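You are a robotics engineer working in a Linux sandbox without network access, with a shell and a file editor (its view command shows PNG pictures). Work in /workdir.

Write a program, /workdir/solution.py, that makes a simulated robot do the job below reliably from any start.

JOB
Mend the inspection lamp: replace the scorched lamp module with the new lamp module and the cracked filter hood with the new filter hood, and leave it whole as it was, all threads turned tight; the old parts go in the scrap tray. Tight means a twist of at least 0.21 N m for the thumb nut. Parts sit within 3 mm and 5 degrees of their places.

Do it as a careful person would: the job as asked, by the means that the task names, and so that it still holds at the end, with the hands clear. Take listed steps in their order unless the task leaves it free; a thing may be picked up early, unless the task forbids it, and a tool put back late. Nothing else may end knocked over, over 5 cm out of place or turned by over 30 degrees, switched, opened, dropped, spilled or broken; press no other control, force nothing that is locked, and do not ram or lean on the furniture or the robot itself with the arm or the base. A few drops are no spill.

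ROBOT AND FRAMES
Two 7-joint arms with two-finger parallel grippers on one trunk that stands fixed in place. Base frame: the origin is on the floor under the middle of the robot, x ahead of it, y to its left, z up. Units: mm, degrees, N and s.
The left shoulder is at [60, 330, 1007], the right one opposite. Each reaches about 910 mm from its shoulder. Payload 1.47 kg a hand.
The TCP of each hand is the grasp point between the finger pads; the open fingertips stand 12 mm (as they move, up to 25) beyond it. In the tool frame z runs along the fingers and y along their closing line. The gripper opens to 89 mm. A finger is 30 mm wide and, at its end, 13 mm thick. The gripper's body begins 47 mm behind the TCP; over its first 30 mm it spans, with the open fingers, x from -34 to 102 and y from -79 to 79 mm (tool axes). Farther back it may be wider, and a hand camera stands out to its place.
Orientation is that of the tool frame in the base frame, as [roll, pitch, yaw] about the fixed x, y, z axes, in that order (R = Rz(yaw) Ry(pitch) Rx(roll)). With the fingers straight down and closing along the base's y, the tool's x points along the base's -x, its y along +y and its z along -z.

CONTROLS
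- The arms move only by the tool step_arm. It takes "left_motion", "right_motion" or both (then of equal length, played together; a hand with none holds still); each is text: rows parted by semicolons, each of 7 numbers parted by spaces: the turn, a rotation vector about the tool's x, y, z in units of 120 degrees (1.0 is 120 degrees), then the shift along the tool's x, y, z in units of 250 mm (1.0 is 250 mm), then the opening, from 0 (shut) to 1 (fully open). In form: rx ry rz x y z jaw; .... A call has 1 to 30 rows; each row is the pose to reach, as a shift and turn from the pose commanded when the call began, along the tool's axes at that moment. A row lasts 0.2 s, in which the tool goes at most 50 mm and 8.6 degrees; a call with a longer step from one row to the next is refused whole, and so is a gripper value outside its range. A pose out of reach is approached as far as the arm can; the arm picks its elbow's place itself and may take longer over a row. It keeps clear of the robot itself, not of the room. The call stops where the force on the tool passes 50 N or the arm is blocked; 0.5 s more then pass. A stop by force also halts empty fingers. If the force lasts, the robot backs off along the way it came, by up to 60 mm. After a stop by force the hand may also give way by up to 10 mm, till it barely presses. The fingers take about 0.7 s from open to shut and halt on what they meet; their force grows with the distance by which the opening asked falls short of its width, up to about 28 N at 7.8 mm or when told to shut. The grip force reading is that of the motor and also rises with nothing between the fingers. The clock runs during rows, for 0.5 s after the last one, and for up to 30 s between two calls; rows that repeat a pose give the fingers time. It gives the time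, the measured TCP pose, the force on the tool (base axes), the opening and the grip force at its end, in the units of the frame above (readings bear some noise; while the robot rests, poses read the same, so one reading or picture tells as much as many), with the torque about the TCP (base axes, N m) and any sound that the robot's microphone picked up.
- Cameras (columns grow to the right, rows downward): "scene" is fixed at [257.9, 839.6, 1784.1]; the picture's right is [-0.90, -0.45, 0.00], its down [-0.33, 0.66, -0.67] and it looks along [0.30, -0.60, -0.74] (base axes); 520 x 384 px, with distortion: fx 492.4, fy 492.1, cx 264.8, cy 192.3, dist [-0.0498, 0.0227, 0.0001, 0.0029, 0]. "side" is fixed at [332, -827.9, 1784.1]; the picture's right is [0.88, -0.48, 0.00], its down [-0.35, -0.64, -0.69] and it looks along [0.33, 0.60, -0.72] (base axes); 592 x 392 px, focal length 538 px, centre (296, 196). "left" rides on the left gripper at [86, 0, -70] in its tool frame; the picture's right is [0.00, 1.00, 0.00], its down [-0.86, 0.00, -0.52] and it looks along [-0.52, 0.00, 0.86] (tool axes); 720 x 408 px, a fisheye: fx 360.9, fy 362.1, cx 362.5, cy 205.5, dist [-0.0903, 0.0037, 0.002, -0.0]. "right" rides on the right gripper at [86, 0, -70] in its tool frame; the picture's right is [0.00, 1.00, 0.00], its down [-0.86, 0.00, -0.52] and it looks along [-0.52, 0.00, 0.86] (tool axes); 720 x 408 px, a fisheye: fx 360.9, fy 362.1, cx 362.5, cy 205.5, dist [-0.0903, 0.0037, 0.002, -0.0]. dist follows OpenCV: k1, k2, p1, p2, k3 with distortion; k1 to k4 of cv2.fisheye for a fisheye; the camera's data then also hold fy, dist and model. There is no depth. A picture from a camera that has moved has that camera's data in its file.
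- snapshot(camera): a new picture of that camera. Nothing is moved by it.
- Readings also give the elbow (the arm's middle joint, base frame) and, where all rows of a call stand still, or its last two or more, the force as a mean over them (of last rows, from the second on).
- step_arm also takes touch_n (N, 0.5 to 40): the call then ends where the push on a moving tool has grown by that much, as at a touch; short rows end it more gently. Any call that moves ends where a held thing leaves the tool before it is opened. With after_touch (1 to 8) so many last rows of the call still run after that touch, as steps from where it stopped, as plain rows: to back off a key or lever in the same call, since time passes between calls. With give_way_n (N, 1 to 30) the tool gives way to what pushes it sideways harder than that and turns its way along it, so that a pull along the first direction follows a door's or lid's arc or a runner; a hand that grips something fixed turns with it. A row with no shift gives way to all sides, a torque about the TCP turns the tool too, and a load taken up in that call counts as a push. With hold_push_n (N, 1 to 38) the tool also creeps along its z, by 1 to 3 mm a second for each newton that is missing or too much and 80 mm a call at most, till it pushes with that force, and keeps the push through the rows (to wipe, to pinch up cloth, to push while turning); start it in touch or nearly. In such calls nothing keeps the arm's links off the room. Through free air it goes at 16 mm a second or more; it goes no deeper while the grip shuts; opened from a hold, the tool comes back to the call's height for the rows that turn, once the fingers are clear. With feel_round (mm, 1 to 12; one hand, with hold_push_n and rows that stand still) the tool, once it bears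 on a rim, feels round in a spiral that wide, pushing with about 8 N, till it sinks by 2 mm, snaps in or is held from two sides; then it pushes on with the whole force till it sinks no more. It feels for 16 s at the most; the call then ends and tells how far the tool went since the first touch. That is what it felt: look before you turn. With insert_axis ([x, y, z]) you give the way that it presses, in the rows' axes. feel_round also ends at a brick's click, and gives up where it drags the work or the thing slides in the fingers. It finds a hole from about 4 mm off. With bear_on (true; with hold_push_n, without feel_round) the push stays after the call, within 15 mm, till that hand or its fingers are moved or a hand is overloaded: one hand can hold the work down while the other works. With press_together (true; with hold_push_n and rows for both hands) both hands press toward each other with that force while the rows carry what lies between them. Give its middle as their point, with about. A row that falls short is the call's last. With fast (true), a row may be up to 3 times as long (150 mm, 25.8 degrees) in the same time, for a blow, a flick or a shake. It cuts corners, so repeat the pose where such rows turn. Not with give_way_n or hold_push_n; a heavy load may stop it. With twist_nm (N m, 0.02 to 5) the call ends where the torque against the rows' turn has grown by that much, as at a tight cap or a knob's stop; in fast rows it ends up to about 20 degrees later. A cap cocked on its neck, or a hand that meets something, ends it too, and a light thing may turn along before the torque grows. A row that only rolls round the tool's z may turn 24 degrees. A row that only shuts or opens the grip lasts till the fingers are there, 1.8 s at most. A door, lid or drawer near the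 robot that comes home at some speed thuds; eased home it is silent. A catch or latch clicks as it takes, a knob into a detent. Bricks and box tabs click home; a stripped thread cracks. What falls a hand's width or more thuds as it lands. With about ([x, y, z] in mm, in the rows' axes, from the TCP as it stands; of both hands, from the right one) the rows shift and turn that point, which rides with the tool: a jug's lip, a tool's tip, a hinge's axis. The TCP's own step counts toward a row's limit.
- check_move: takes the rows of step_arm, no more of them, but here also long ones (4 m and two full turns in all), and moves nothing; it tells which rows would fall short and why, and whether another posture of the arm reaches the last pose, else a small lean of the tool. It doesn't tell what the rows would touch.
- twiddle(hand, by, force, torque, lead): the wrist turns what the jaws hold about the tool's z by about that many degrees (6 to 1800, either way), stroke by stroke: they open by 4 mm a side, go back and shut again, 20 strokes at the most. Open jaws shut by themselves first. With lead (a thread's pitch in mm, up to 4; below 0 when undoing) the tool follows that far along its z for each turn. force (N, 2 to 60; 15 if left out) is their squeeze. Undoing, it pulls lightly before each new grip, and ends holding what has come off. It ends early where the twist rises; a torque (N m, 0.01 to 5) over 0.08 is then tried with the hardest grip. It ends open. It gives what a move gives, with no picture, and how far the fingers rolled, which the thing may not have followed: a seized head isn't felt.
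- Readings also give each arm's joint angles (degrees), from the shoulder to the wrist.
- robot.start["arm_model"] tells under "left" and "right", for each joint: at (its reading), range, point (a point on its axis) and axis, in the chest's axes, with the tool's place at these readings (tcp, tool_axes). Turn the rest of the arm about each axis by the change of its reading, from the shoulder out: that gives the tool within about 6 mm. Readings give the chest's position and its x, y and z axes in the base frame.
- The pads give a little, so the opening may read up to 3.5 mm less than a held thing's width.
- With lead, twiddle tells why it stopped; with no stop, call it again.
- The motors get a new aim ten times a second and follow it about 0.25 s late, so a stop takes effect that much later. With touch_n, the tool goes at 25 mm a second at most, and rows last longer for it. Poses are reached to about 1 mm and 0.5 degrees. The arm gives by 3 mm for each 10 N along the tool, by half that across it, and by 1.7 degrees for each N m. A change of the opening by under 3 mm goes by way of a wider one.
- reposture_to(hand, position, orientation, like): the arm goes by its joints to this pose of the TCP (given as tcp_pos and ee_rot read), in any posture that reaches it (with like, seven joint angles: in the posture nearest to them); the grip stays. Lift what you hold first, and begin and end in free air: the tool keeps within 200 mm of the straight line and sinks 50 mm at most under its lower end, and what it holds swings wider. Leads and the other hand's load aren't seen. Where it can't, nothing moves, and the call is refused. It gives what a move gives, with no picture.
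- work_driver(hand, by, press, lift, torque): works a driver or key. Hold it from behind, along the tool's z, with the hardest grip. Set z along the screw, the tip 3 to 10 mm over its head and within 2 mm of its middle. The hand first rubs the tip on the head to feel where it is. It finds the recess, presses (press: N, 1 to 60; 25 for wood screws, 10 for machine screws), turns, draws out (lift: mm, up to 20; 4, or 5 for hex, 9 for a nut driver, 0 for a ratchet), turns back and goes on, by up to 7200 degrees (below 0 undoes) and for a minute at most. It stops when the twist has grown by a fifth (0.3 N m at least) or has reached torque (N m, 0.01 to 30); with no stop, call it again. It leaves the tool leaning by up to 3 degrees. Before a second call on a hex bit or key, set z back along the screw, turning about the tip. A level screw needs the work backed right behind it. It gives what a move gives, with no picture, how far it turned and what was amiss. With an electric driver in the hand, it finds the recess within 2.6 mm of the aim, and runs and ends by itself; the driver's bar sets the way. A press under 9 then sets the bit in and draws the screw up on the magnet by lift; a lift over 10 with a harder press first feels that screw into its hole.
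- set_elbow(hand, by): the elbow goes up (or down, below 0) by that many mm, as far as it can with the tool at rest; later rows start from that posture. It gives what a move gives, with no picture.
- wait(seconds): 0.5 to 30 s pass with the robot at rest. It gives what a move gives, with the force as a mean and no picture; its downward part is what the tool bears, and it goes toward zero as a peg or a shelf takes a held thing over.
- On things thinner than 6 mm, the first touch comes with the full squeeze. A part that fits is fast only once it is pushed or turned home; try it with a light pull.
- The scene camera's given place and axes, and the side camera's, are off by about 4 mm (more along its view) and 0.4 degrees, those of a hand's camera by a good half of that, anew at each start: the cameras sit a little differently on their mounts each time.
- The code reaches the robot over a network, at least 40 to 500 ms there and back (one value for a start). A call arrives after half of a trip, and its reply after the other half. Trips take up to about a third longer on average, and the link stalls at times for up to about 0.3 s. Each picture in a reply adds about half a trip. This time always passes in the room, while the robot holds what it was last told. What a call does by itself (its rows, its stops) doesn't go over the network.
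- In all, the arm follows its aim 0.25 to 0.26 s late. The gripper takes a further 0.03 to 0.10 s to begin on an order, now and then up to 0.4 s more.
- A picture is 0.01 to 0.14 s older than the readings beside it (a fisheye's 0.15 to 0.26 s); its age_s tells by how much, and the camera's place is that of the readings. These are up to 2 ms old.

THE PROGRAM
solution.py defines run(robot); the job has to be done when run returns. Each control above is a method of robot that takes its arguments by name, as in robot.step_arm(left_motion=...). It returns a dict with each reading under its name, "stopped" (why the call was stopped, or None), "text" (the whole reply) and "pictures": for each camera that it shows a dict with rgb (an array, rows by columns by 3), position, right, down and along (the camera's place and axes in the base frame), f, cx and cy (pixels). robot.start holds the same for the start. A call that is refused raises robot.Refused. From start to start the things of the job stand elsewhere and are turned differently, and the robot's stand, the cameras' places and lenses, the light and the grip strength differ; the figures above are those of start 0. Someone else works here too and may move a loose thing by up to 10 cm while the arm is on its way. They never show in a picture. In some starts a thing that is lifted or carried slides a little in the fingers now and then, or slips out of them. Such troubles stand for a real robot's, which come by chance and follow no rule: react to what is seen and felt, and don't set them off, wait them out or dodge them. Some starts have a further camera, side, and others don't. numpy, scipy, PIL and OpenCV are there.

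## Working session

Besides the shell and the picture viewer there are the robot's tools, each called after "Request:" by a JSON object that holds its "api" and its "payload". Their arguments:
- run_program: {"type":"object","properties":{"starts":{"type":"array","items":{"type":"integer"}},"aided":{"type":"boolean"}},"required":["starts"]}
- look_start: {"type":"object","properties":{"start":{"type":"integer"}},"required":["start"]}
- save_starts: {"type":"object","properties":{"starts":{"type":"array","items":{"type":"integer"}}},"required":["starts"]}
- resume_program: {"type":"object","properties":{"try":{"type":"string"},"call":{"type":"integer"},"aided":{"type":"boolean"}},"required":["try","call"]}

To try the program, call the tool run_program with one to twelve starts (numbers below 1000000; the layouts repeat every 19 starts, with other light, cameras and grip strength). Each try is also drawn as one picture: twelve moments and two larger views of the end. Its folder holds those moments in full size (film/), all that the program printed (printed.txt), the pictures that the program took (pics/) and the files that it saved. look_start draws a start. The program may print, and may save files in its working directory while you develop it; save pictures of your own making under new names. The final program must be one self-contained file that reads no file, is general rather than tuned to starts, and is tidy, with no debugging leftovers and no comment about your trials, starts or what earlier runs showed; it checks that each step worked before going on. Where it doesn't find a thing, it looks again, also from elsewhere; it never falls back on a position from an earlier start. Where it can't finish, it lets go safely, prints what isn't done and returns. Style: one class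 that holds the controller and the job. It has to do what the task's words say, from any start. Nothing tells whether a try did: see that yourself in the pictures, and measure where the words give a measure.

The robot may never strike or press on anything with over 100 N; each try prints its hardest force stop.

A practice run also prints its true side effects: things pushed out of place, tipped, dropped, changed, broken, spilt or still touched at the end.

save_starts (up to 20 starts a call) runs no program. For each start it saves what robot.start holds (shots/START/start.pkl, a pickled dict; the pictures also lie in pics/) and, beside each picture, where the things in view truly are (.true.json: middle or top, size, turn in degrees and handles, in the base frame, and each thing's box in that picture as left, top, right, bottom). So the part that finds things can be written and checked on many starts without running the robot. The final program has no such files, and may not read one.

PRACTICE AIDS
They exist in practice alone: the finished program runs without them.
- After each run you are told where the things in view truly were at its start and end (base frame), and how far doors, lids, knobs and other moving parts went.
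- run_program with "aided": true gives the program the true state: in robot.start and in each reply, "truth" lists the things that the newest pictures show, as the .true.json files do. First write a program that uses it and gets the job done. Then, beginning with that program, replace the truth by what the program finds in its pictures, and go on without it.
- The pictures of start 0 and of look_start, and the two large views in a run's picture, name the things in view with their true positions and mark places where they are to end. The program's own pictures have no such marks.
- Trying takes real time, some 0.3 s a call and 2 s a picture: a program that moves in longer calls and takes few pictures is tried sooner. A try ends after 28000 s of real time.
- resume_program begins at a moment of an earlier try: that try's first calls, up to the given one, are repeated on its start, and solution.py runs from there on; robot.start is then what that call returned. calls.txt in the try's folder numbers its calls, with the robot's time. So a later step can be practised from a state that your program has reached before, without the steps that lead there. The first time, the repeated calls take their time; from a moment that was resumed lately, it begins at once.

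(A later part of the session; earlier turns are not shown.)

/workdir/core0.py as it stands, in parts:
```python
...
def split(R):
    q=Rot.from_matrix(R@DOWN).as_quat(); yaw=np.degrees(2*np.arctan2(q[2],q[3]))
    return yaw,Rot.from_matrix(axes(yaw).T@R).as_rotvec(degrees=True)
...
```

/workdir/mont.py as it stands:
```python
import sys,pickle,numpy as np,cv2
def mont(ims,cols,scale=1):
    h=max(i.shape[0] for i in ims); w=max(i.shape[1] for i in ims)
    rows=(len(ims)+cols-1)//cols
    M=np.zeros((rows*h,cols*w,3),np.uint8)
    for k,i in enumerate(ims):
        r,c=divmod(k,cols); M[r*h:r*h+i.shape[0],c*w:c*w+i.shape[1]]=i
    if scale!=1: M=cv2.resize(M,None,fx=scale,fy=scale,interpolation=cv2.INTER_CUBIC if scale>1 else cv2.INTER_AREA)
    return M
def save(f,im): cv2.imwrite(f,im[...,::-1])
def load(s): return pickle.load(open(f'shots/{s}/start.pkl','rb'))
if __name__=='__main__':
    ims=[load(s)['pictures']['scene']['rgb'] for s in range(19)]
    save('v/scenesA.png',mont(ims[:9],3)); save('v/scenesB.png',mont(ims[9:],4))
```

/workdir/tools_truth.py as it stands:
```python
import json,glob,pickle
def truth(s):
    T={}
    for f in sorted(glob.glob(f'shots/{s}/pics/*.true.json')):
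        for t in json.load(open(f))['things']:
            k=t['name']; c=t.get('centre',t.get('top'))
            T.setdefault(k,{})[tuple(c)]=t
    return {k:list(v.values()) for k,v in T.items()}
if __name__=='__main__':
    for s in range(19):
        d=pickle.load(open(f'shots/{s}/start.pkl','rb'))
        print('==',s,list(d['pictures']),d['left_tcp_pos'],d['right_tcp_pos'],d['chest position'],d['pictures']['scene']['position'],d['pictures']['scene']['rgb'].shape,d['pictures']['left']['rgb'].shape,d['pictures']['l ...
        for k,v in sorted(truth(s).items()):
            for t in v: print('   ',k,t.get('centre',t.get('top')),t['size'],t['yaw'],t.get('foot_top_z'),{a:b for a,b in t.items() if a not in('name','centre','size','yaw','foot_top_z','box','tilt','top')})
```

View /workdir/v/a.png

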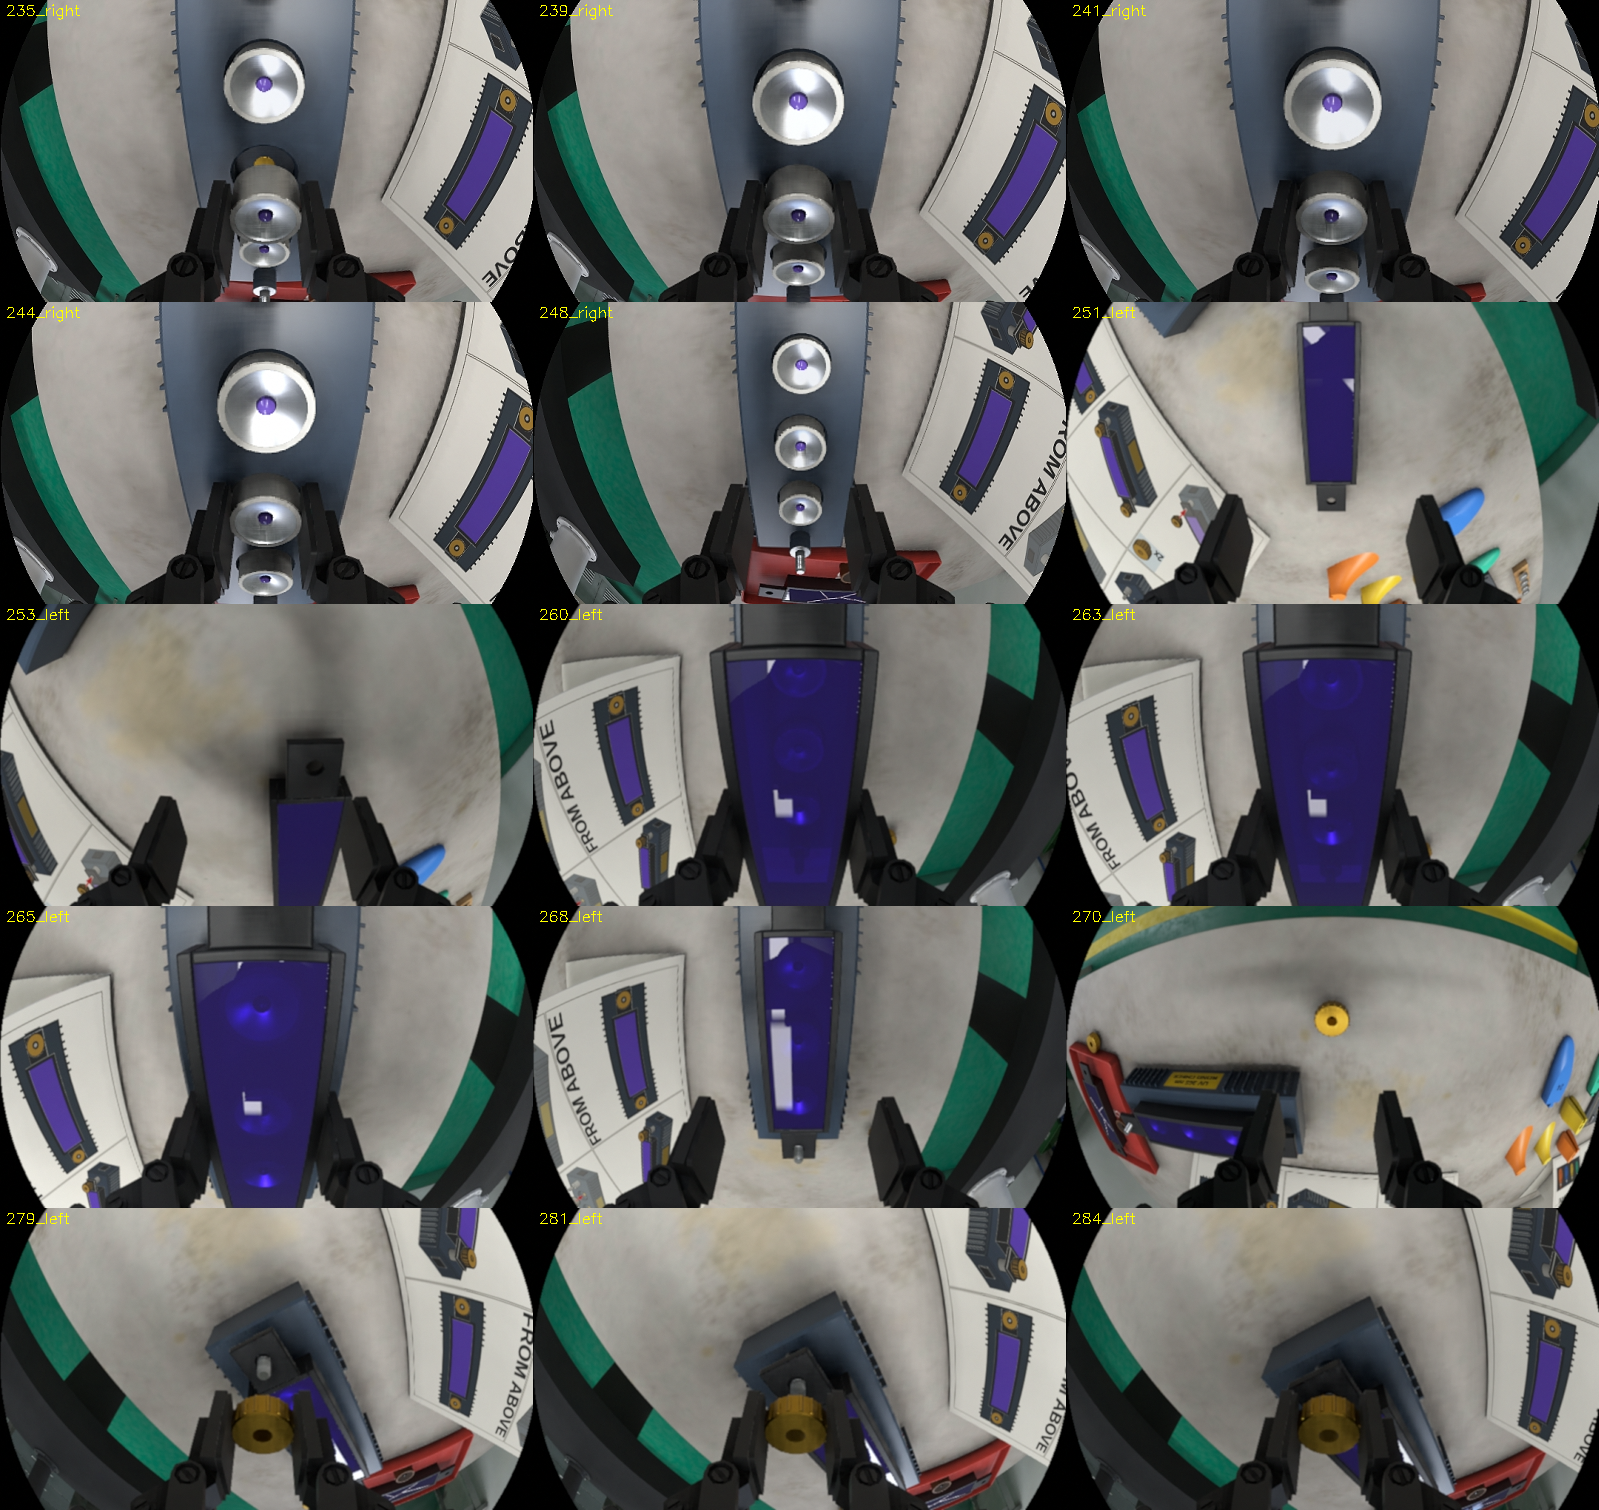

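View /workdir/v/b.png

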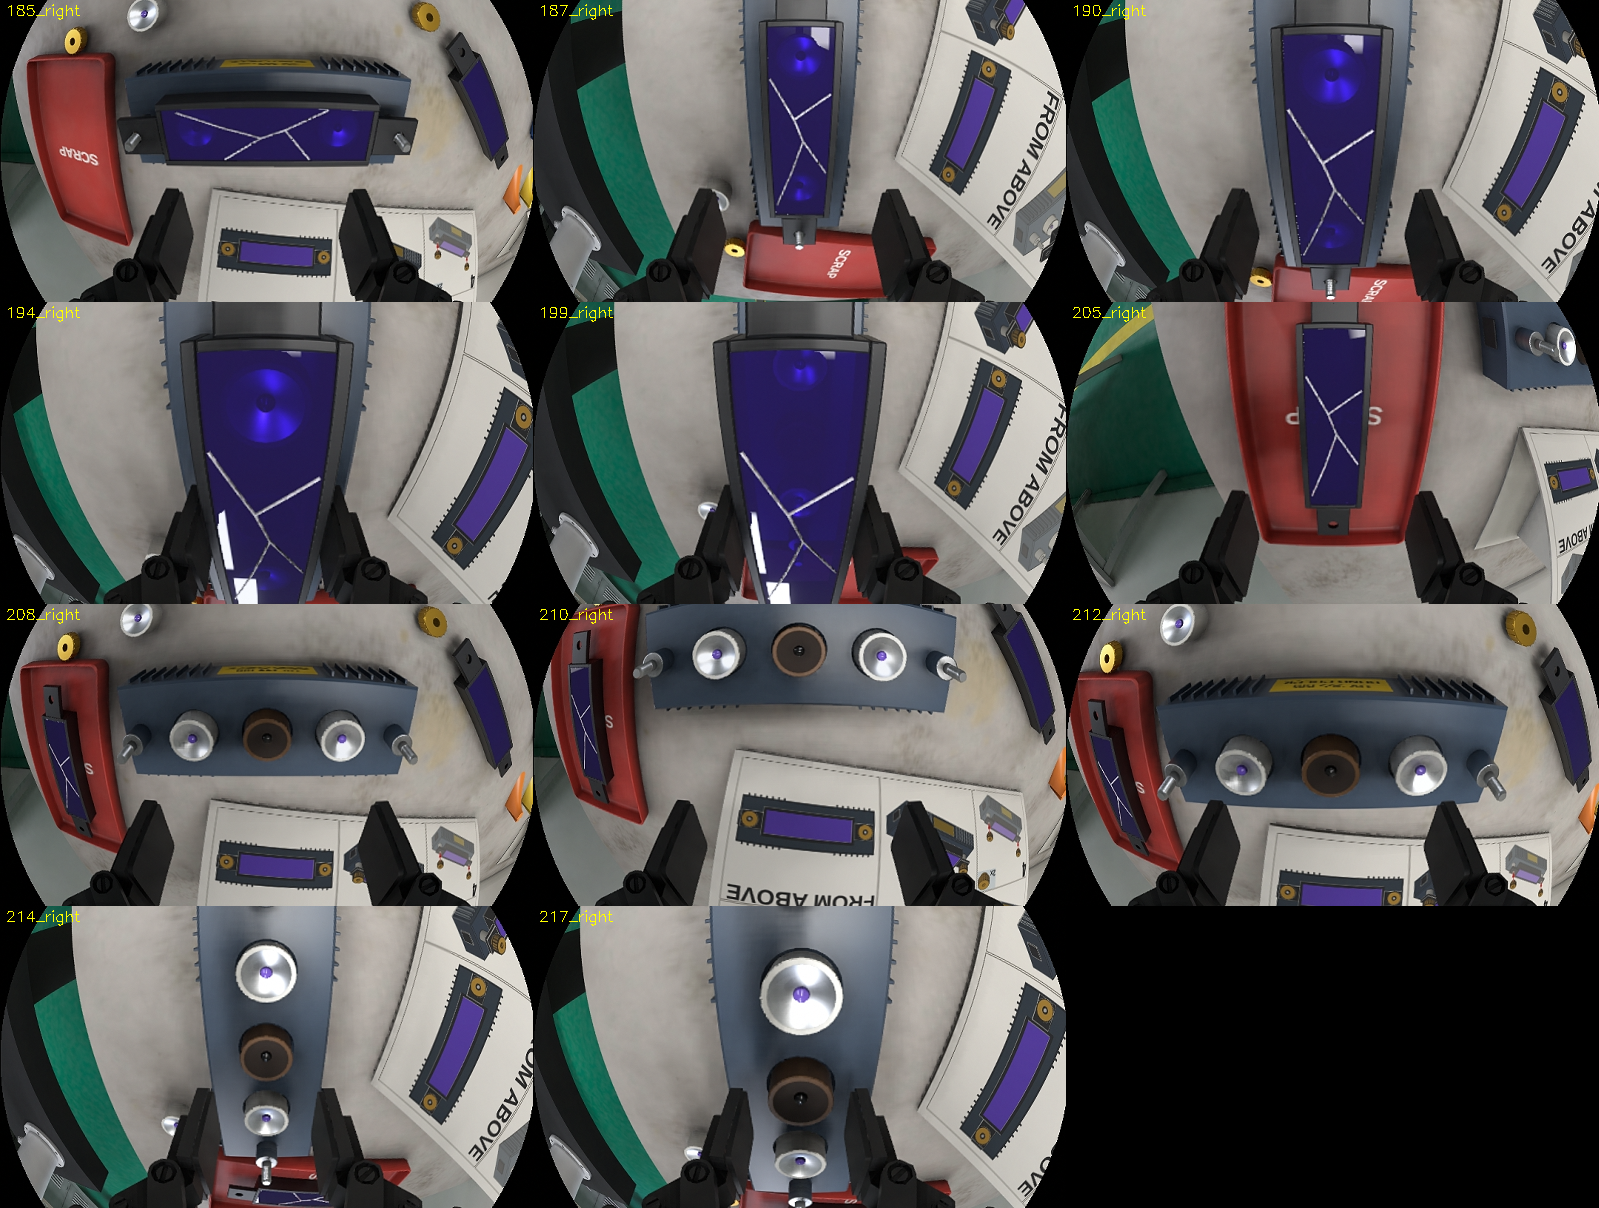

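```bash
cd /workdir
python3 - <<'E'
import sys; sys.path.insert(0,'/workdir')
from tools_truth import truth
import numpy as np
for s in range(19):
    T=truth(s); g=lambda k:(T[k][0].get('centre'),T[k][0]['yaw']) if k in T else None
    L=g('lamp housing')[0]
    f=lambda k:(None if g(k) is None else (int(g(k)[0][0]),int(g(k)[0][1]),int(g(k)[1])))
    leaf=[(int(t['centre'][0]),int(t['centre'][1]),int(t['yaw'])) for k in T if 'leaf' in k for t in T[k] if abs(t['centre'][1]-L[1])<300]
    print(s,'lamp',int(L[0]),int(L[1]),'mod',f('lamp module'),'hood',f('filter hood'),'tray',f('scrap tray'),leaf)
print(T.keys())
E
python3 - <<'E'
import pickle,numpy as np,cv2
from mont import *
import json
L=pickle.load(open('runs/016_start2/log.pkl','rb'))
ims=[L[2]['pic']['rgb'][130:290,400:560],L[4]['pic']['rgb'][130:290,280:440],L[13]['pic']['rgb'][150:310,280:440],L[14]['pic']['rgb'][200:360,280:440]]
for f,(x,y) in (('012_start18/pics/279_left',(280,170)),('012_start18/pics/239_right',(280,200)),('009_start18/pics/208_right',(470,110)),('009_start18/pics/185_right',(460,110))):
    ims.append(cv2.imread(f'runs/{f}.png')[y:y+160,x:x+160,::-1])
save('v/a.png',mont(ims,4,2.5))
print(open('runs/012_start18/pics/279_left.json').read())
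E
```

```text
0 lamp 680 15 mod (758, 116, -51) hood (670, 299, -38) tray (671, -258, -83) []
1 lamp 580 -135 mod (560, 24, -129) hood (666, 180, 14) tray (601, -406, -80) []
2 lamp 480 -135 mod (583, -77, 39) hood (581, 97, -148) tray (523, -393, -86) []
3 lamp 530 15 mod (432, 0, -176) hood (521, 349, 6) tray (552, -243, -76) []
4 lamp 630 15 mod (737, 132, -85) hood (591, 325, -6) tray (680, -254, -90) []
5 lamp 580 65 mod (690, 161, -2) hood (574, 324, -94) tray (644, -181, -92) []
6 lamp 630 -85 mod (513, 224, -140) hood (644, 123, 6) tray (645, -355, -92) []
7 lamp 680 -85 mod (599, 135, -178) hood (784, 84, 91) tray (700, -346, -102) []
8 lamp 480 -85 mod (605, -85, 65) hood (437, 227, -11) tray (505, -323, -82) [(812, -120, -102)]
9 lamp 530 -35 mod (443, 111, -23) hood (648, 262, 111) tray (526, -290, -98) []
10 lamp 580 15 mod (666, 83, -123) hood (569, 230, 32) tray (600, -204, -84) []
11 lamp 530 -35 mod (648, -126, -123) hood (482, 167, -16) tray (538, -285, -76) []
12 lamp 630 -35 mod (732, -3, 153) hood (659, 194, -171) tray (671, -285, -84) []
13 lamp 530 -35 mod (718, 56, -166) hood (467, 220, 8) tray (597, -274, -85) []
14 lamp 630 65 mod (513, 86, -61) hood (706, 308, -15) tray (626, -181, -101) []
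15 lamp 580 15 mod (465, 348, 1) hood (472, 170, 89) tray None []
16 lamp 530 -135 mod (612, -20, 133) hood (481, 173, 103) tray (536, -345, -88) []
17 lamp 580 15 mod (676, -43, -82) hood (622, 291, 77) tray (554, -201, -93) []
18 lamp 530 -85 mod (437, -188, 71) hood (517, 180, -129) tray (585, -332, -102) [(757, 46, -99)]
dict_keys(['filter hood', 'lamp module', 'thumb nut', 'cracked filter hood', 'tray', 'scrap tray', 'lamp housing', 'lamp leaflet'])
{"position": [571.4, 87.0, 949.3], "right": [0.8668, -0.4985, 0.0012], "down": [-0.427, -0.7413, 0.5179], "along": [-0.2572, -0.4494, -0.8555], "f": 360.9, "cx": 362.5, "cy": 205.5, "fy": 362.1, "dist": [-0.0903, 0.0037, 0.002, -0.0], "model": "fisheye", "age_s": 0.2}
```

View /workdir/v/a.png

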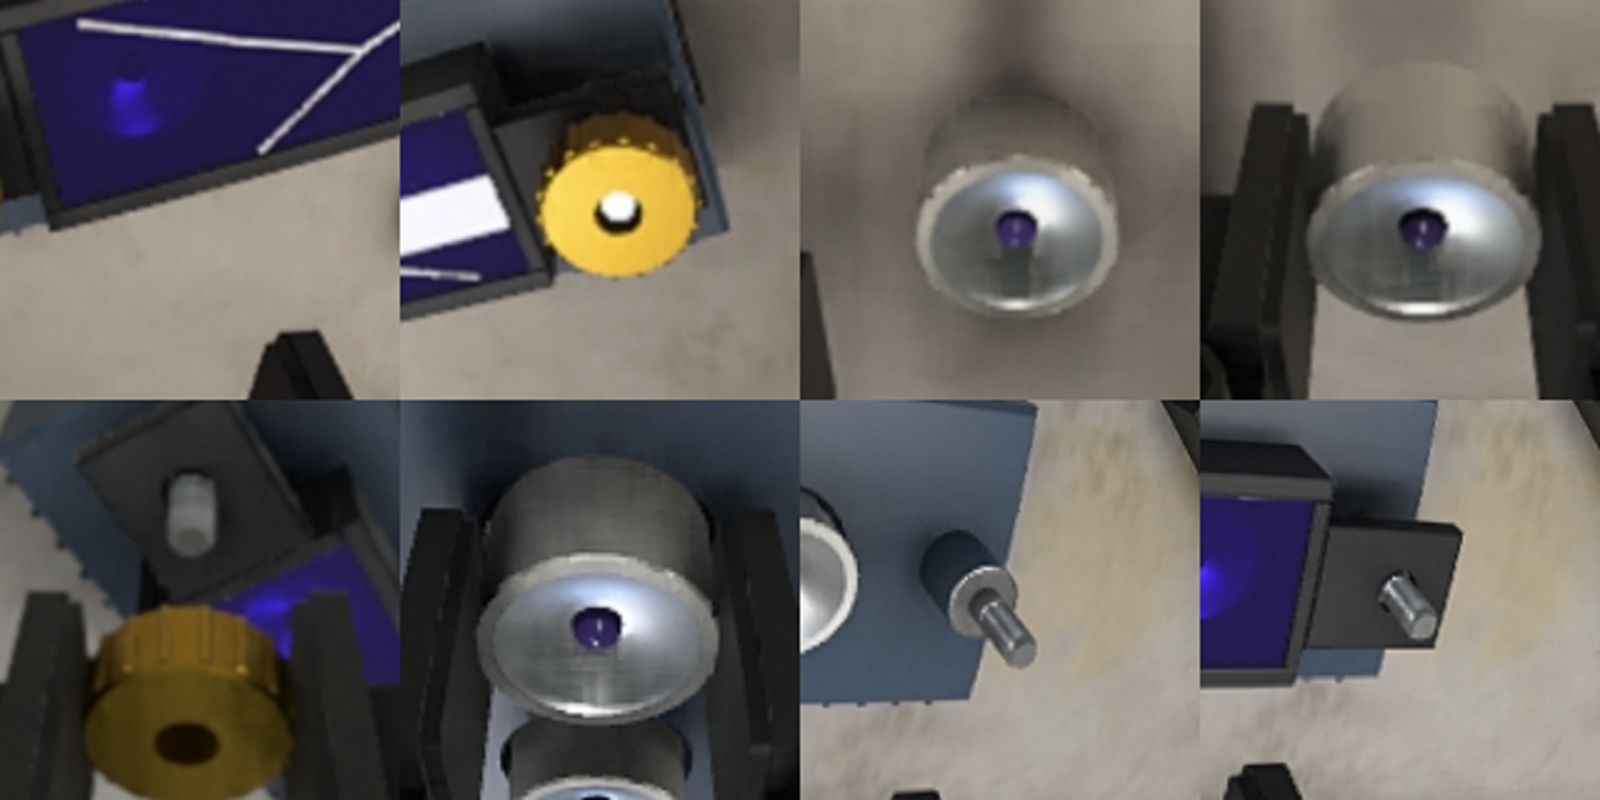

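```bash
cd /workdir; cat > src/a_geometry.py <<'E'
"""Mend the inspection lamp: new lamp module, new filter hood, old parts into the scrap tray.

Poses are 4 x 4 matrices in the base frame (mm, degrees). A part's origin is the middle of its
underside, with z up and x along its length.
"""
from itertools import combinations, product
from types import SimpleNamespace

import cv2
import numpy as np
from numpy.linalg import inv, norm
from scipy.spatial.transform import Rotation

UP = np.array([0.0, 0.0, 1.0])
FINGERS_DOWN = np.diag([-1.0, 1.0, -1.0])


# ---------------------------------------------------------------- geometry

def turn(x=0.0, y=0.0, z=0.0):
    """Rotation matrix of a rotation vector."""
    return Rotation.from_rotvec([x, y, z], degrees=True).as_matrix()


def frame(position=(0, 0, 0), rotation=np.eye(3)):
    pose = np.eye(4)
    pose[:3, :3], pose[:3, 3] = rotation, position
    return pose


def upright(position, yaw=0.0):
    return frame(position, turn(z=yaw))


def nudge(change):
    """Pose of a small change: three shifts and a rotation vector."""
    return frame(change[:3], turn(*change[3:6]))


def moved(pose, by):
    return frame(pose[:3, 3] + by, pose[:3, :3])


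def apply(pose, points):
    return np.asarray(points) @ pose[:3, :3].T + pose[:3, 3]


def heading(vector):
    return np.degrees(np.arctan2(vector[1], vector[0]))


def nearest_angle(angle, to, period=360):
    return angle + period * np.round((to - angle) / period)


def apart(a, b):
    """Level distance between two poses."""
    return norm(a[:2, 3] - b[:2, 3])


def tilt(pose):
    return np.degrees(np.arccos(np.clip(pose[2, 2], -1, 1)))


def box_points(xs, ys, zs):
    return np.array(list(product(xs, ys, zs)), float)


def fingertip(opening):
    """How far the fingertips stand beyond the TCP."""
    return np.sqrt(55 ** 2 - (opening / 2 - 8) ** 2) - 29.5

E
cat > src/b_pictures.py <<'E'

# ---------------------------------------------------------------- pictures

def make_view(picture):
    """A picture with its camera model and the colour channels that the parts stand out in."""
    rgb = picture["rgb"].astype(np.float32)
    pale = (np.ptp(rgb, axis=2) < 0.25 * rgb.max(axis=2)) & (rgb.min(axis=2) > 70)
    rgb /= np.median(rgb[pale], axis=0) if pale.sum() > 500 else 160.0
    r, g, b = cv2.split(cv2.GaussianBlur(rgb, (0, 0), 0.7))
    light = (r + g + b) / 3
    channels = {
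        "brass": np.clip((np.minimum(g - b, 3 * g - 1.6 * r)) / (light + 0.12) / 0.6, 0, 1),
        "violet": np.clip((np.minimum(b - g, 3 * (b - g) - 4 * (g - r))) / (light + 0.12) / 0.7, 0, 1),
        "red": np.clip((r - np.maximum(g, b)) / (light + 0.12) / 0.6, 0, 1),
        "brown": np.clip(np.minimum(r - b, 4 * (g - b)) / (light + 0.12) / 0.3, 0, 1),
        "light": np.sqrt(light) * 2,
        "dark": -np.sqrt(light) * 2,
    }
    axes = np.column_stack([picture["right"], picture["down"], picture["along"]])
    fisheye = picture.get("model") == "fisheye"
    dist = picture.get("dist")
    return SimpleNamespace(
        rgb=cv2.merge([r, g, b]), channels=channels, fisheye=fisheye,
        camera=frame(picture["position"], Rotation.from_matrix(axes).as_matrix()),
        lens=np.array([[picture["f"], 0, picture["cx"]],
                       [0, picture.get("fy", picture["f"]), picture["cy"]], [0, 0, 1]], float),
        dist=np.zeros(5) if dist is None else np.array(dist, float),
        clear=np.ones(light.shape, np.uint8))


def project(view, points, camera=None):
    """Pixels of base-frame points; those that are not before the camera land far outside."""
    local = apply(inv(view.camera if camera is None else camera), points)
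    ahead = local[:, 2] > 0.2 * norm(local, axis=1)
    local[~ahead] = UP
    if view.fisheye:
        pixels = cv2.fisheye.distortPoints((local[:, :2] / local[:, 2:])[None], view.lens, view.dist)
    else:
        pixels = cv2.projectPoints(local, np.zeros(3), np.zeros(3), view.lens, view.dist)[0]
    return np.where(ahead[:, None], pixels.reshape(-1, 2), -1e4)


def rays(view, pixels):
    """Unit directions in the base frame that these pixels look along."""
    undistort = cv2.fisheye.undistortPoints if view.fisheye else cv2.undistortPoints
    flat = undistort(np.array(pixels, float).reshape(-1, 1, 2), view.lens, view.dist).reshape(-1, 2)
    along = np.column_stack([flat, np.ones(len(flat))]) @ view.camera[:3, :3].T
    return along / norm(along, axis=1, keepdims=True)


def on_level(view, pixels, height):
    """Where these pixels meet the level plane at that height."""
    along, eye = rays(view, pixels), view.camera[:3, 3]
    return eye + along * ((height - eye[2]) / np.minimum(along[:, 2], -0.05))[:, None]


def sample(image, pixels):
    """Values of an image at an array of pixels; zero outside it."""
    pixels = np.asarray(pixels, np.float32)
    values = cv2.remap(image, np.atleast_2d(pixels[..., 0]), np.atleast_2d(pixels[..., 1]),
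                       cv2.INTER_NEAREST if image.dtype == np.uint8 else cv2.INTER_LINEAR)
    return values.reshape(pixels.shape[:-1] + image.shape[2:])


def hide(view, points):
    """Mark the part of the picture that a convex body covers."""
    pixels = project(view, points)
    pixels = pixels[pixels[:, 0] > -5e3].astype(np.int32)
    if len(pixels) > 2:
        cv2.fillConvexPoly(view.clear, cv2.convexHull(pixels), 0)


def hide_hand(view, tool, opening):
    """Mark the fingers, their links and the dark corners outside the lens."""
    if view.fisheye:
        rows, columns = np.indices(view.clear.shape)
        radius = np.hypot(columns - view.lens[0, 2], rows - view.lens[1, 2])
        view.clear[radius > 0.97 * view.lens[0, 0]] = 0
    half, end = opening / 2, fingertip(opening)
    across = np.linspace(-16, 16, 5)
    for side in (-1, 1):
        hide(view, apply(tool, box_points(across, side * np.array([half - 1, half + 16]),
                                          np.linspace(end - 40, end + 1.5, 5))))
        hide(view, apply(tool, box_points(across * 1.3, side * np.array([0.6 * half, half + 26]),
                                          np.linspace(-60, end - 38, 5))))


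def blobs(view, channel, least=6, level=0.5):
    """Outlines (pixel arrays) of the patches of a colour."""
    mask = (view.channels[channel] > level).astype(np.uint8)
    outlines = cv2.findContours(mask, cv2.RETR_EXTERNAL, cv2.CHAIN_APPROX_NONE)[0]
    return [o[:, 0].astype(float) for o in outlines if cv2.contourArea(o) >= least]

E
cat > src/c_edges.py <<'E'

# ---------------------------------------------------------------- edge models
# An edge is (channel, rows of point, tangent, outward direction): the channel falls outward.
# The channel "either" stands for a step in brightness whichever way it goes.

def arc(centre, radius, middle=0.0, span=360.0):
    count = max(2, int(span / 360 * (12 + 2.5 * radius)))
    angles = np.radians(middle + span * ((np.arange(count) + 0.5) / count - 0.5))
    out = np.column_stack([np.cos(angles), np.sin(angles), np.zeros(count)])
    return np.hstack([centre + radius * out, np.cross(UP, out), out])


def line(start, end, out, count):
    start, end = np.array(start, float), np.array(end, float)
    points = start + (np.arange(count)[:, None] + 0.5) / count * (end - start)
    return np.hstack([points, np.tile([*(end - start) / norm(end - start), *out], (count, 1))])


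def rectangle(length, width, height, corner=2.0):
    x, y = length / 2, width / 2
    return np.vstack([line([corner - x, s * y, height], [x - corner, s * y, height], [0, s, 0], 24) for s in (-1, 1)]
                     + [line([s * x, corner - y, height], [s * x, y - corner, height], [s, 0, 0], 14) for s in (-1, 1)])


def barrel(foot, radius, height, eye, bottom=True):
    """Outline of an upright cylinder as seen from the eye."""
    foot = np.array(foot, float)
    facing = heading(eye - foot)
    half = np.degrees(np.arccos(min(1.0, radius / (norm((eye - foot)[:2]) + 1e-6))))
    rows = [arc(foot + height * UP, radius, facing + 180, 360 - 2 * half)]
    if half > 45:
        for side in (-1, 1):
            out = turn(z=facing + side * half)[:, 0]
            rows.append(line(foot + radius * out, foot + radius * out + height * UP, out, 6))
        if bottom:
            rows.append(arc(foot, radius, facing, 2 * half))
    return np.vstack(rows)


def edge_steps(view, pose, edges, reach):
    """Look across each edge for the step that belongs to it, up to `reach` mm away.

    Gives the points (in the part's frame), their normals and found places in the picture,
    and whether a step was found at all.
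    """
    rows = np.vstack([r for _, r in edges])
    names = np.concatenate([[name] * len(r) for name, r in edges])
    at, along, out = (project(view, apply(pose, rows[:, :3] + d)) for d in (0, rows[:, 3:6], rows[:, 6:]))
    normal = (along - at)[:, ::-1] * [1, -1]
    normal /= norm(normal, axis=1, keepdims=True) + 1e-9
    normal *= np.where(np.sum(normal * (out - at), axis=1) < 0, -1, 1)[:, None]
    seen = np.all([sample(view.clear, at + k * normal) for k in (-2, 0, 2)], axis=0)
    rows, names, at, normal = rows[seen], names[seen], at[seen], normal[seen]
    if len(rows) < 8:
        return None
    limit = np.maximum(2.0, reach * view.lens[0, 0] / norm(apply(pose, rows[:, :3]) - view.camera[:3, 3], axis=1))
    offsets = np.arange(-np.ceil(limit.max()) - 2, np.ceil(limit.max()) + 2.1, 0.5)
    pixels = at[:, None] + offsets[:, None] * normal[:, None]
    fall = np.zeros((len(rows), len(offsets) - 4))
    for name in set(names):
        values = sample(view.channels["light" if name == "either" else name], pixels[names == name])
        drop = values[:, :-4] - values[:, 4:]
        fall[names == name] = np.abs(drop) if name == "either" else drop
    clear = sample(view.clear, pixels)
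    fall *= clear[:, :-4] * clear[:, 4:]
    offsets, each = offsets[2:-2], np.arange(len(rows))
    best = np.argmax((fall * np.exp(-0.5 * (offsets / limit[:, None]) ** 2))[:, 1:-1], axis=1) + 1
    for _ in range(2):
        best = np.clip(best + np.argmax([fall[each, best + k] for k in (-1, 0, 1)], axis=0) - 1, 1, len(offsets) - 2)
    before, peak, after = (fall[each, best + k] for k in (-1, 0, 1))
    offset = offsets[best] + 0.5 * np.clip((before - after) / (2 * (before - 2 * peak + after) - 1e-9), -1, 1)
    found = (peak > 0.06) & (np.abs(offset) <= limit)
    return rows[:, :3], normal, at + offset[:, None] * normal, found


def fit(views, model, pose, freedom, reach=4.0, mount_freedom=np.zeros(6)):
    """Fit a part's edge model to the views, and with `mount_freedom` the camera's mount too.

    `freedom` gives the spread of the pose's three shifts and three turns, in its own axes.
    Gives the pose, the share of edge points that agree with it, their number and the mount.
    """
    spread = np.concatenate([freedom, mount_freedom]).astype(float)
    free, change = np.flatnonzero(spread), np.zeros(12)
    edges = [model(apply(inv(pose), view.camera[:3, 3])) for view in views]

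    def misses(change):
        part, mount = pose @ nudge(change), nudge(change[6:])
        return np.concatenate([np.sum((project(v, apply(part, points), v.camera @ mount) - places) * normal, axis=1)
                               for v, (points, normal, places, _) in steps])

    for distance in (reach, reach, reach / 2, 1.0, 0.6):
        steps = [(view, edge_steps(SimpleNamespace(**{**vars(view), "camera": view.camera @ nudge(change[6:])}),
                                   pose @ nudge(change), edge, distance)) for view, edge in zip(views, edges)]
        steps = [(view, step) for view, step in steps if step is not None]
        if not steps:
            return SimpleNamespace(pose=pose, share=0.0, count=0, mount=np.eye(4))
        found = np.concatenate([step[3] for _, step in steps])
        miss = misses(change)
        slope = np.column_stack([(misses(change + 0.01 * np.eye(12)[k]) - miss) / 0.01 for k in free])
        update = np.zeros(len(free))
        for softness in np.geomspace(1 + distance, 0.5, 6):
            weight = found / (1 + ((miss + slope @ update) / softness) ** 2)
            update = -np.linalg.solve(slope.T @ (weight[:, None] * slope) + np.diag(spread[free] ** -2.0),
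                                      slope.T @ (weight * miss) + change[free] / spread[free] ** 2)
        change[free] += update
    agree = found & (np.abs(misses(change)) < 1.0)
    return SimpleNamespace(pose=pose @ nudge(change), share=agree.mean(), count=agree.sum(), mount=nudge(change[6:]))

E
cat > vt.py <<'E'
import pickle,glob,json,sys
for f in ('a_geometry','b_pictures','c_edges'): exec(open(f'/workdir/src/{f}.py').read())
from mont import mont,save
STARTS=(1,2,3,4,5,6,8,9,10,11,13,14)
def log(s): return pickle.load(open(f'/workdir/runs/016_start{s}/log.pkl','rb'))
def view_of(l,mount=None):
    v=make_view(l['pic']); 
    if mount is not None: v.camera=v.camera@mount
    hide_hand(v,l['tool'],l['width']); return v
def tr(l,name):
    for t in l['truth']:
        if t['name']==name: return t
def tpose(t): return upright(np.array(t['centre'])-[0,0,t['size'][2]/2],t['yaw'])
def draw(v,model,pose,z=4,pad=15,box=None):
    edges=model(apply(inv(pose),v.camera[:3,3])); rows=np.vstack([r for _,r in edges]); px=project(v,apply(pose,rows[:,:3]))
    H,W=v.clear.shape; ok=(px[:,0]>0)&(px[:,0]<W)&(px[:,1]>0)&(px[:,1]<H)
    if box is None:
        if not ok.any(): return np.zeros((10,10,3),np.uint8)
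        x0,y0=np.maximum(px[ok].min(0)-pad,0).astype(int); x1,y1=(px[ok].max(0)+pad).astype(int)
    else: x0,y0,x1,y1=box
    im=np.clip(v.rgb*160,0,255).astype(np.uint8); im[v.clear==0]=im[v.clear==0]//2+[0,40,40]
    im=cv2.resize(im[y0:y1,x0:x1],None,fx=z,fy=z,interpolation=cv2.INTER_CUBIC)
    for p in px[ok]: cv2.circle(im,tuple(np.round(((p-[x0,y0]+.5)*z-.5)).astype(int)),1,(0,255,0),-1)
    return im
E
python3 - <<'E'
from vt import *
L=log(2); ims=[]
for i in (1,4,14,39):
    v=view_of(L[i]); im=np.clip(v.rgb*160,0,255).astype(np.uint8); im[v.clear==0]=im[v.clear==0]//2+[0,60,60]
    ims.append(im); ims.append((np.dstack([v.channels[k] for k in ('red','brass','violet')])*255).astype(np.uint8))
save('v/a.png',mont(ims,2))
E
```

```text
(no output)
```

View /workdir/v/a.png

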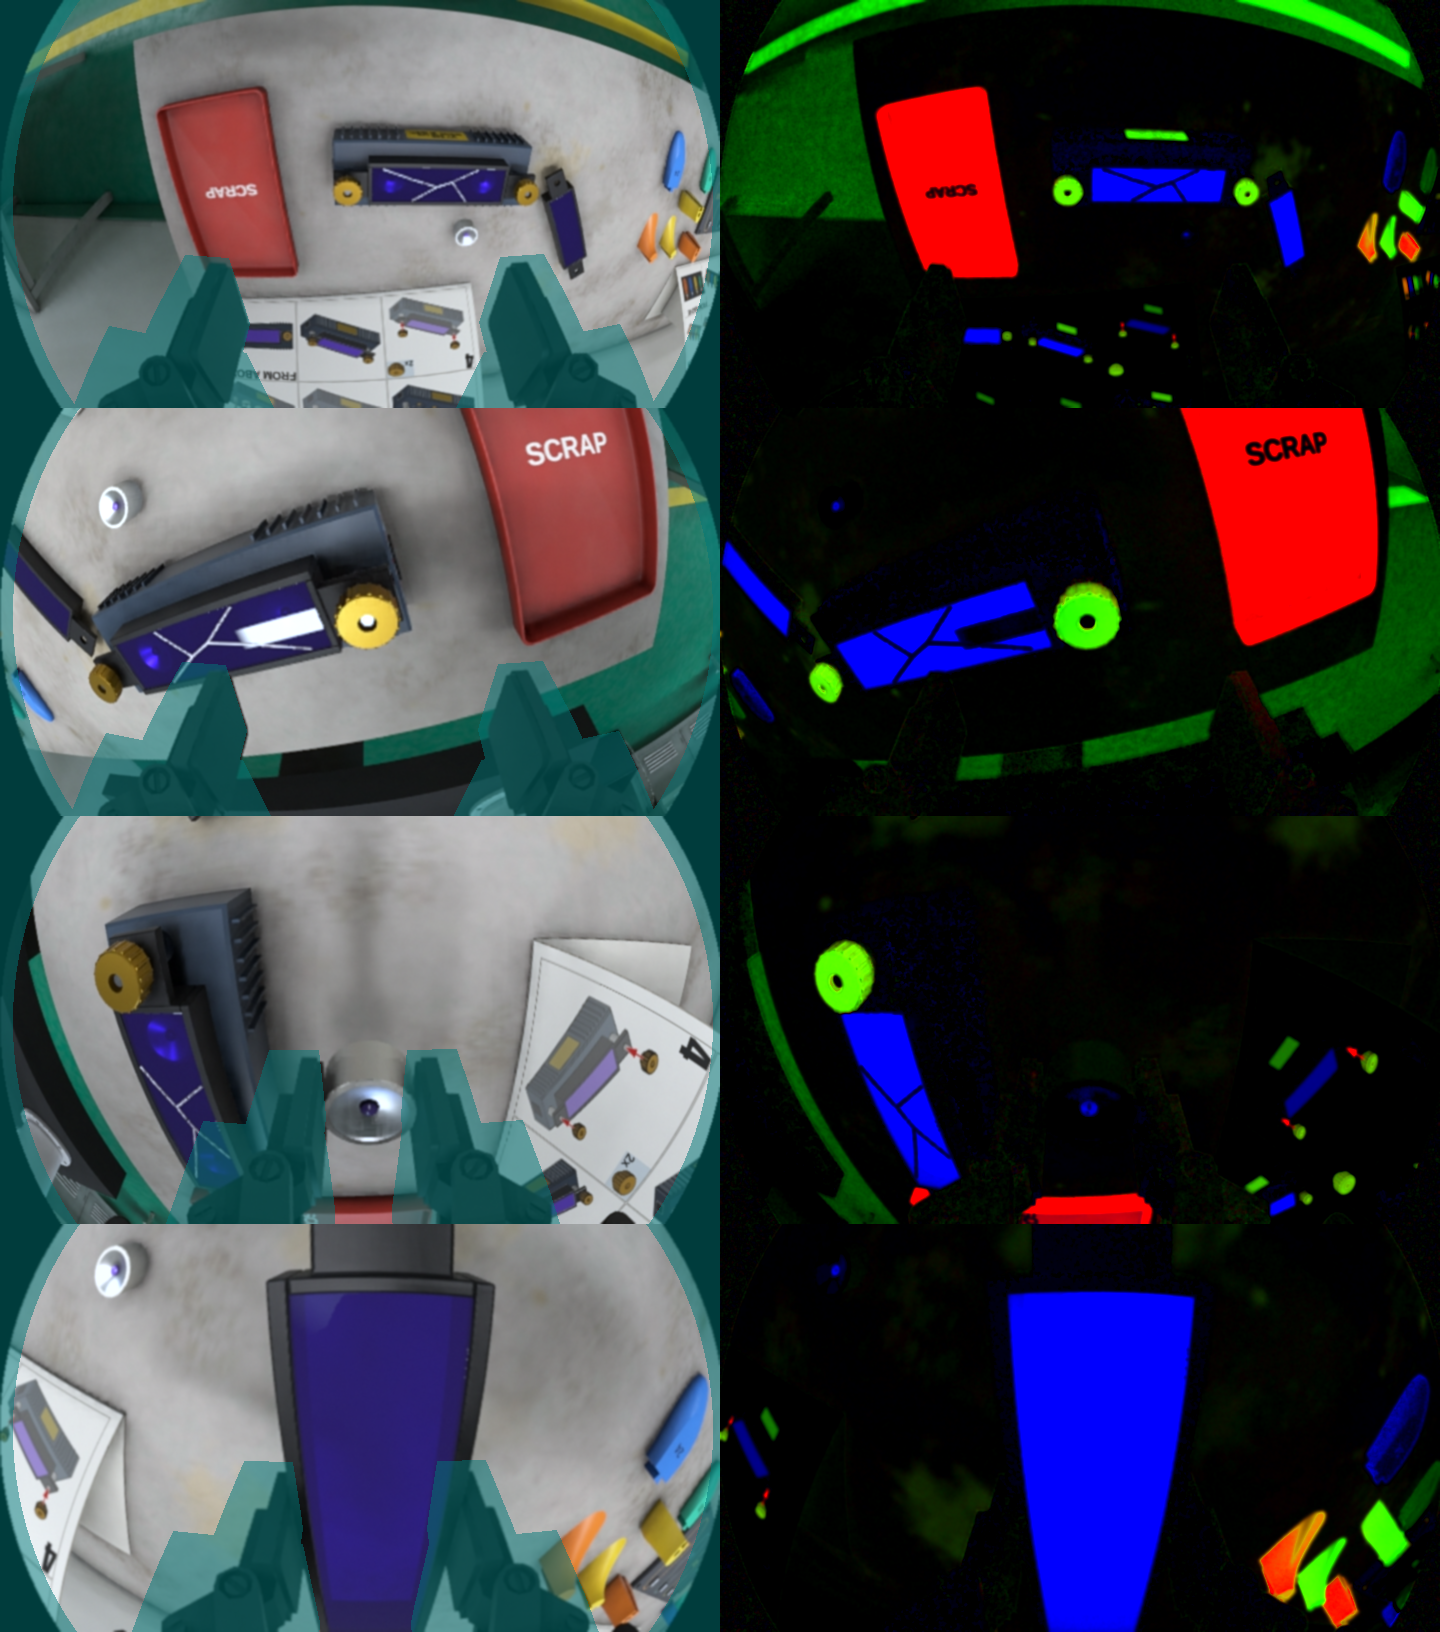

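```bash
cd /workdir; python3 - <<'E'
import re
s=open('src/b_pictures.py').read()
a=s.index('    channels = {'); b=s.index('    axes = np.column')
s=s[:a]+'''    tints = {"brass": np.minimum(np.minimum(r, g) - b, 3 * g - 1.6 * r),
             "violet": np.minimum(b - g, 3 * (b - g) - 4 * (g - r)),
             "red": r - np.maximum(g, b),
             "brown": 2 * np.minimum(r - b, 4 * (g - b))}
    channels = {name: np.maximum(tint, 0) / (0.3 * light + 0.25) for name, tint in tints.items()}
    channels.update(light=2 * np.sqrt(light), dark=-2 * np.sqrt(light))
'''+s[b:]
open('src/b_pictures.py','w').write(s)
E
cat > t_cal.py <<'E'
from vt import *
import time
R=float(sys.argv[1]) if len(sys.argv)>1 else 13.7
def nuts(eye): return [('brass',barrel([s*98,0,70],R,18,eye,bottom=False)) for s in (-1,1)]
M={}; res=[]
for s in STARTS:
    L=log(s); T=tpose(tr(L[1],'lamp housing')); T[2,3]=740
    for h,ids in (('right',range(0,6)),('left',range(6,12))):
        V=[view_of(L[i]) for i in ids]; t=time.process_time()
        f=fit(V,nuts,T@nudge([1,-1,0,0,0,.3]),[9,9,0,0,0,5],6,[2.5,2.5,2.5,.25,.25,.25]); M[s,h]=f.mount
        e=inv(T)@f.pose
        print(s,h,np.round(e[:2,3],2),round(heading(e[:,0]),2),'share %.2f'%f.share,f.count,np.round(f.mount[:3,3],1),np.round(Rotation.from_matrix(f.mount[:3,:3]).as_rotvec(degrees=True),2),'%.2fs'%(time.process_time()-t))
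        for v in V:
            v.camera=v.camera@f.mount
            p,n,pl,fo=edge_steps(v,f.pose,nuts(apply(inv(f.pose),v.camera[:3,3])),1); P=apply(f.pose,p); d=norm(P-v.camera[:3,3],axis=1)
            res+=list(np.c_[d,np.sum((pl-project(v,P))*n,1)][fo])
pickle.dump(M,open('mounts.pkl','wb'))
res=np.array(res)
for a,b in ((100,180),(180,280),(280,380),(380,600)):
    k=(res[:,0]>a)&(res[:,0]<b); print(a,b,k.sum(),'px %.2f sd %.2f'%(np.median(res[k,1]),res[k,1].std()))
E
python3 t_cal.py
```

```text
1 right [-0.6  -0.17] 0.12 share 0.81 313 [-1.  -0.4 -6.2] [-0.08 -0.13 -0.24] 0.09s
1 left [ 0.31 -0.69] -0.04 share 0.79 294 [-0.2 -0.3 -0.6] [ 0.08 -0.12 -0.07] 0.05s
2 right [ 0.24 -0.34] -0.02 share 0.80 305 [-2.2 -0.3 -1.5] [-0.3   0.21 -0.07] 0.05s
2 left [0.37 0.62] 0.29 share 0.79 297 [-3.3 -0.5  0.9] [-0.15 -0.24 -0.18] 0.05s
3 right [0.59 0.02] 0.03 share 0.78 290 [-1.6  0.7 -1.5] [-0.09  0.03  0.19] 0.08s
3 left [-0.26  0.55] -0.06 share 0.77 288 [-0.8  1.3  2.2] [-0.1  -0.05 -0.05] 0.09s
4 right [ 0.51 -0.12] 0.15 share 0.82 306 [-0.7  2.   2.8] [-0.2   0.09 -0.13] 0.05s
4 left [-0.8   0.68] 0.24 share 0.81 303 [-1.   0.6 -3.7] [-0.24 -0.02 -0.23] 0.05s
5 right [-0.09  0.96] 0.03 share 0.84 312 [-0.3 -0.8 -0.7] [-0.16 -0.   -0.06] 0.05s
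5 left [-1.   -0.13] 0.07 share 0.77 288 [ 0.2  2.9 -1. ] [-0.16  0.    0.08] 0.05s
6 right [0.28 0.18] 0.04 share 0.80 301 [-0.2 -0.1  2.5] [-0.01  0.1   0.27] 0.08s
6 left [-0.64  0.37] 0.01 share 0.82 305 [ 1.2 -0.2  0.4] [-0.07 -0.02 -0.28] 0.08s
8 right [ 0.7  -0.56] -0.06 share 0.80 302 [2.7 1.2 1. ] [-0.28 -0.09 -0.05] 0.05s
8 left [0.39 0.91] 0.17 share 0.77 284 [-1.2 -0.7  5.2] [-0.19 -0.27  0.03] 0.08s
9 right [-0.53  0.39] -0.07 share 0.79 296 [-2.3  0.5 -1.7] [-0.21 -0.01 -0.01] 0.10s
9 left [-0.44 -0.58] 0.23 share 0.80 299 [-1.   1.4 -2. ] [-0.05 -0.06  0.  ] 0.08s
10 right [0.2  1.34] -0.33 share 0.68 252 [ 1.3 -3.4  1.7] [-0.17  0.19 -0.03] 0.08s
10 left [-0.58  0.28] 0.2 share 0.78 291 [-2.2 -0.1  1.4] [-0.13  0.05 -0.21] 0.05s
11 right [-0.37  0.05] 0.1 share 0.85 318 [2.8 0.9 1.7] [-0.11  0.15 -0.07] 0.06s
11 left [-0.01  0.07] 0.24 share 0.80 301 [-0.3  1.8 -3.5] [-0.2  -0.   -0.29] 0.05s
13 right [0.77 0.49] -0.07 share 0.84 313 [-2.   2.9  3.3] [-0.    0.05  0.17] 0.05s
13 left [-0.36  0.17] 0.1 share 0.80 295 [-0.9 -1.1 -3. ] [ 0.2   0.07 -0.2 ] 0.05s
14 right [0.47 0.17] 0.05 share 0.81 305 [0.6 0.6 0.5] [-0.34 -0.15  0.14] 0.05s
14 left [-0.57  0.06] 0.18 share 0.76 283 [1.8 0.8 1.7] [ 0.09  0.17 -0.12] 0.05s
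100 180 3331 px 0.35 sd 0.86
180 280 1609 px 0.05 sd 0.64
280 380 1159 px 0.17 sd 0.60
380 600 2523 px -0.06 sd 0.53
```

```bash
cd /workdir; cat > t2.py <<'E'
from vt import *
M=pickle.load(open('mounts.pkl','rb'))
def nut(eye): return [('brass',barrel([0,0,0],13.7,18,eye,bottom=False))]
ims=[]
for s in (10,8,4):
    L=log(s); T=tpose(tr(L[1],'lamp housing')); T[2,3]=740
    for h,ids in (('right',range(0,6)),('left',range(6,12))):
        N=moved(T,[0,-98 if h=='right' else 98,70]); out=[]
        for i in ids:
            v=view_of(L[i],M[s,h]); f=fit([v],nut,N,[3,3,0,0,0,0],3); out.append(np.round((f.pose-N)[:2,3],1).tolist())
            if s==10 and i not in (0,1,6,7): ims.append(draw(v,nut,f.pose,4))
        print(s,h,out)
save('v/a.png',mont(ims,4))
E
python3 t2.py
```

```text
10 right [[0.4, -0.9], [0.9, -0.6], [0.9, 0.2], [0.3, -0.7], [0.8, 0.3], [0.6, -0.3]]
10 left [[0.2, 0.4], [-0.4, -0.0], [-0.1, 0.9], [-0.1, 0.4], [0.1, 1.1], [-0.7, 1.5]]
8 right [[-0.4, 0.2], [-0.4, -0.8], [-0.7, -0.5], [-0.7, -0.7], [-0.8, -0.4], [-0.3, -0.5]]
8 left [[0.7, -0.3], [0.4, -0.9], [0.8, -0.4], [0.3, -0.8], [0.8, -0.0], [1.0, 0.7]]
4 right [[0.5, -0.1], [0.5, -0.4], [0.4, -0.4], [-0.1, -0.3], [0.0, -0.7], [0.9, -0.5]]
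4 left [[0.4, 0.2], [0.2, 0.7], [0.3, 0.7], [0.3, 0.7], [0.3, 0.7], [0.4, 0.8]]
```

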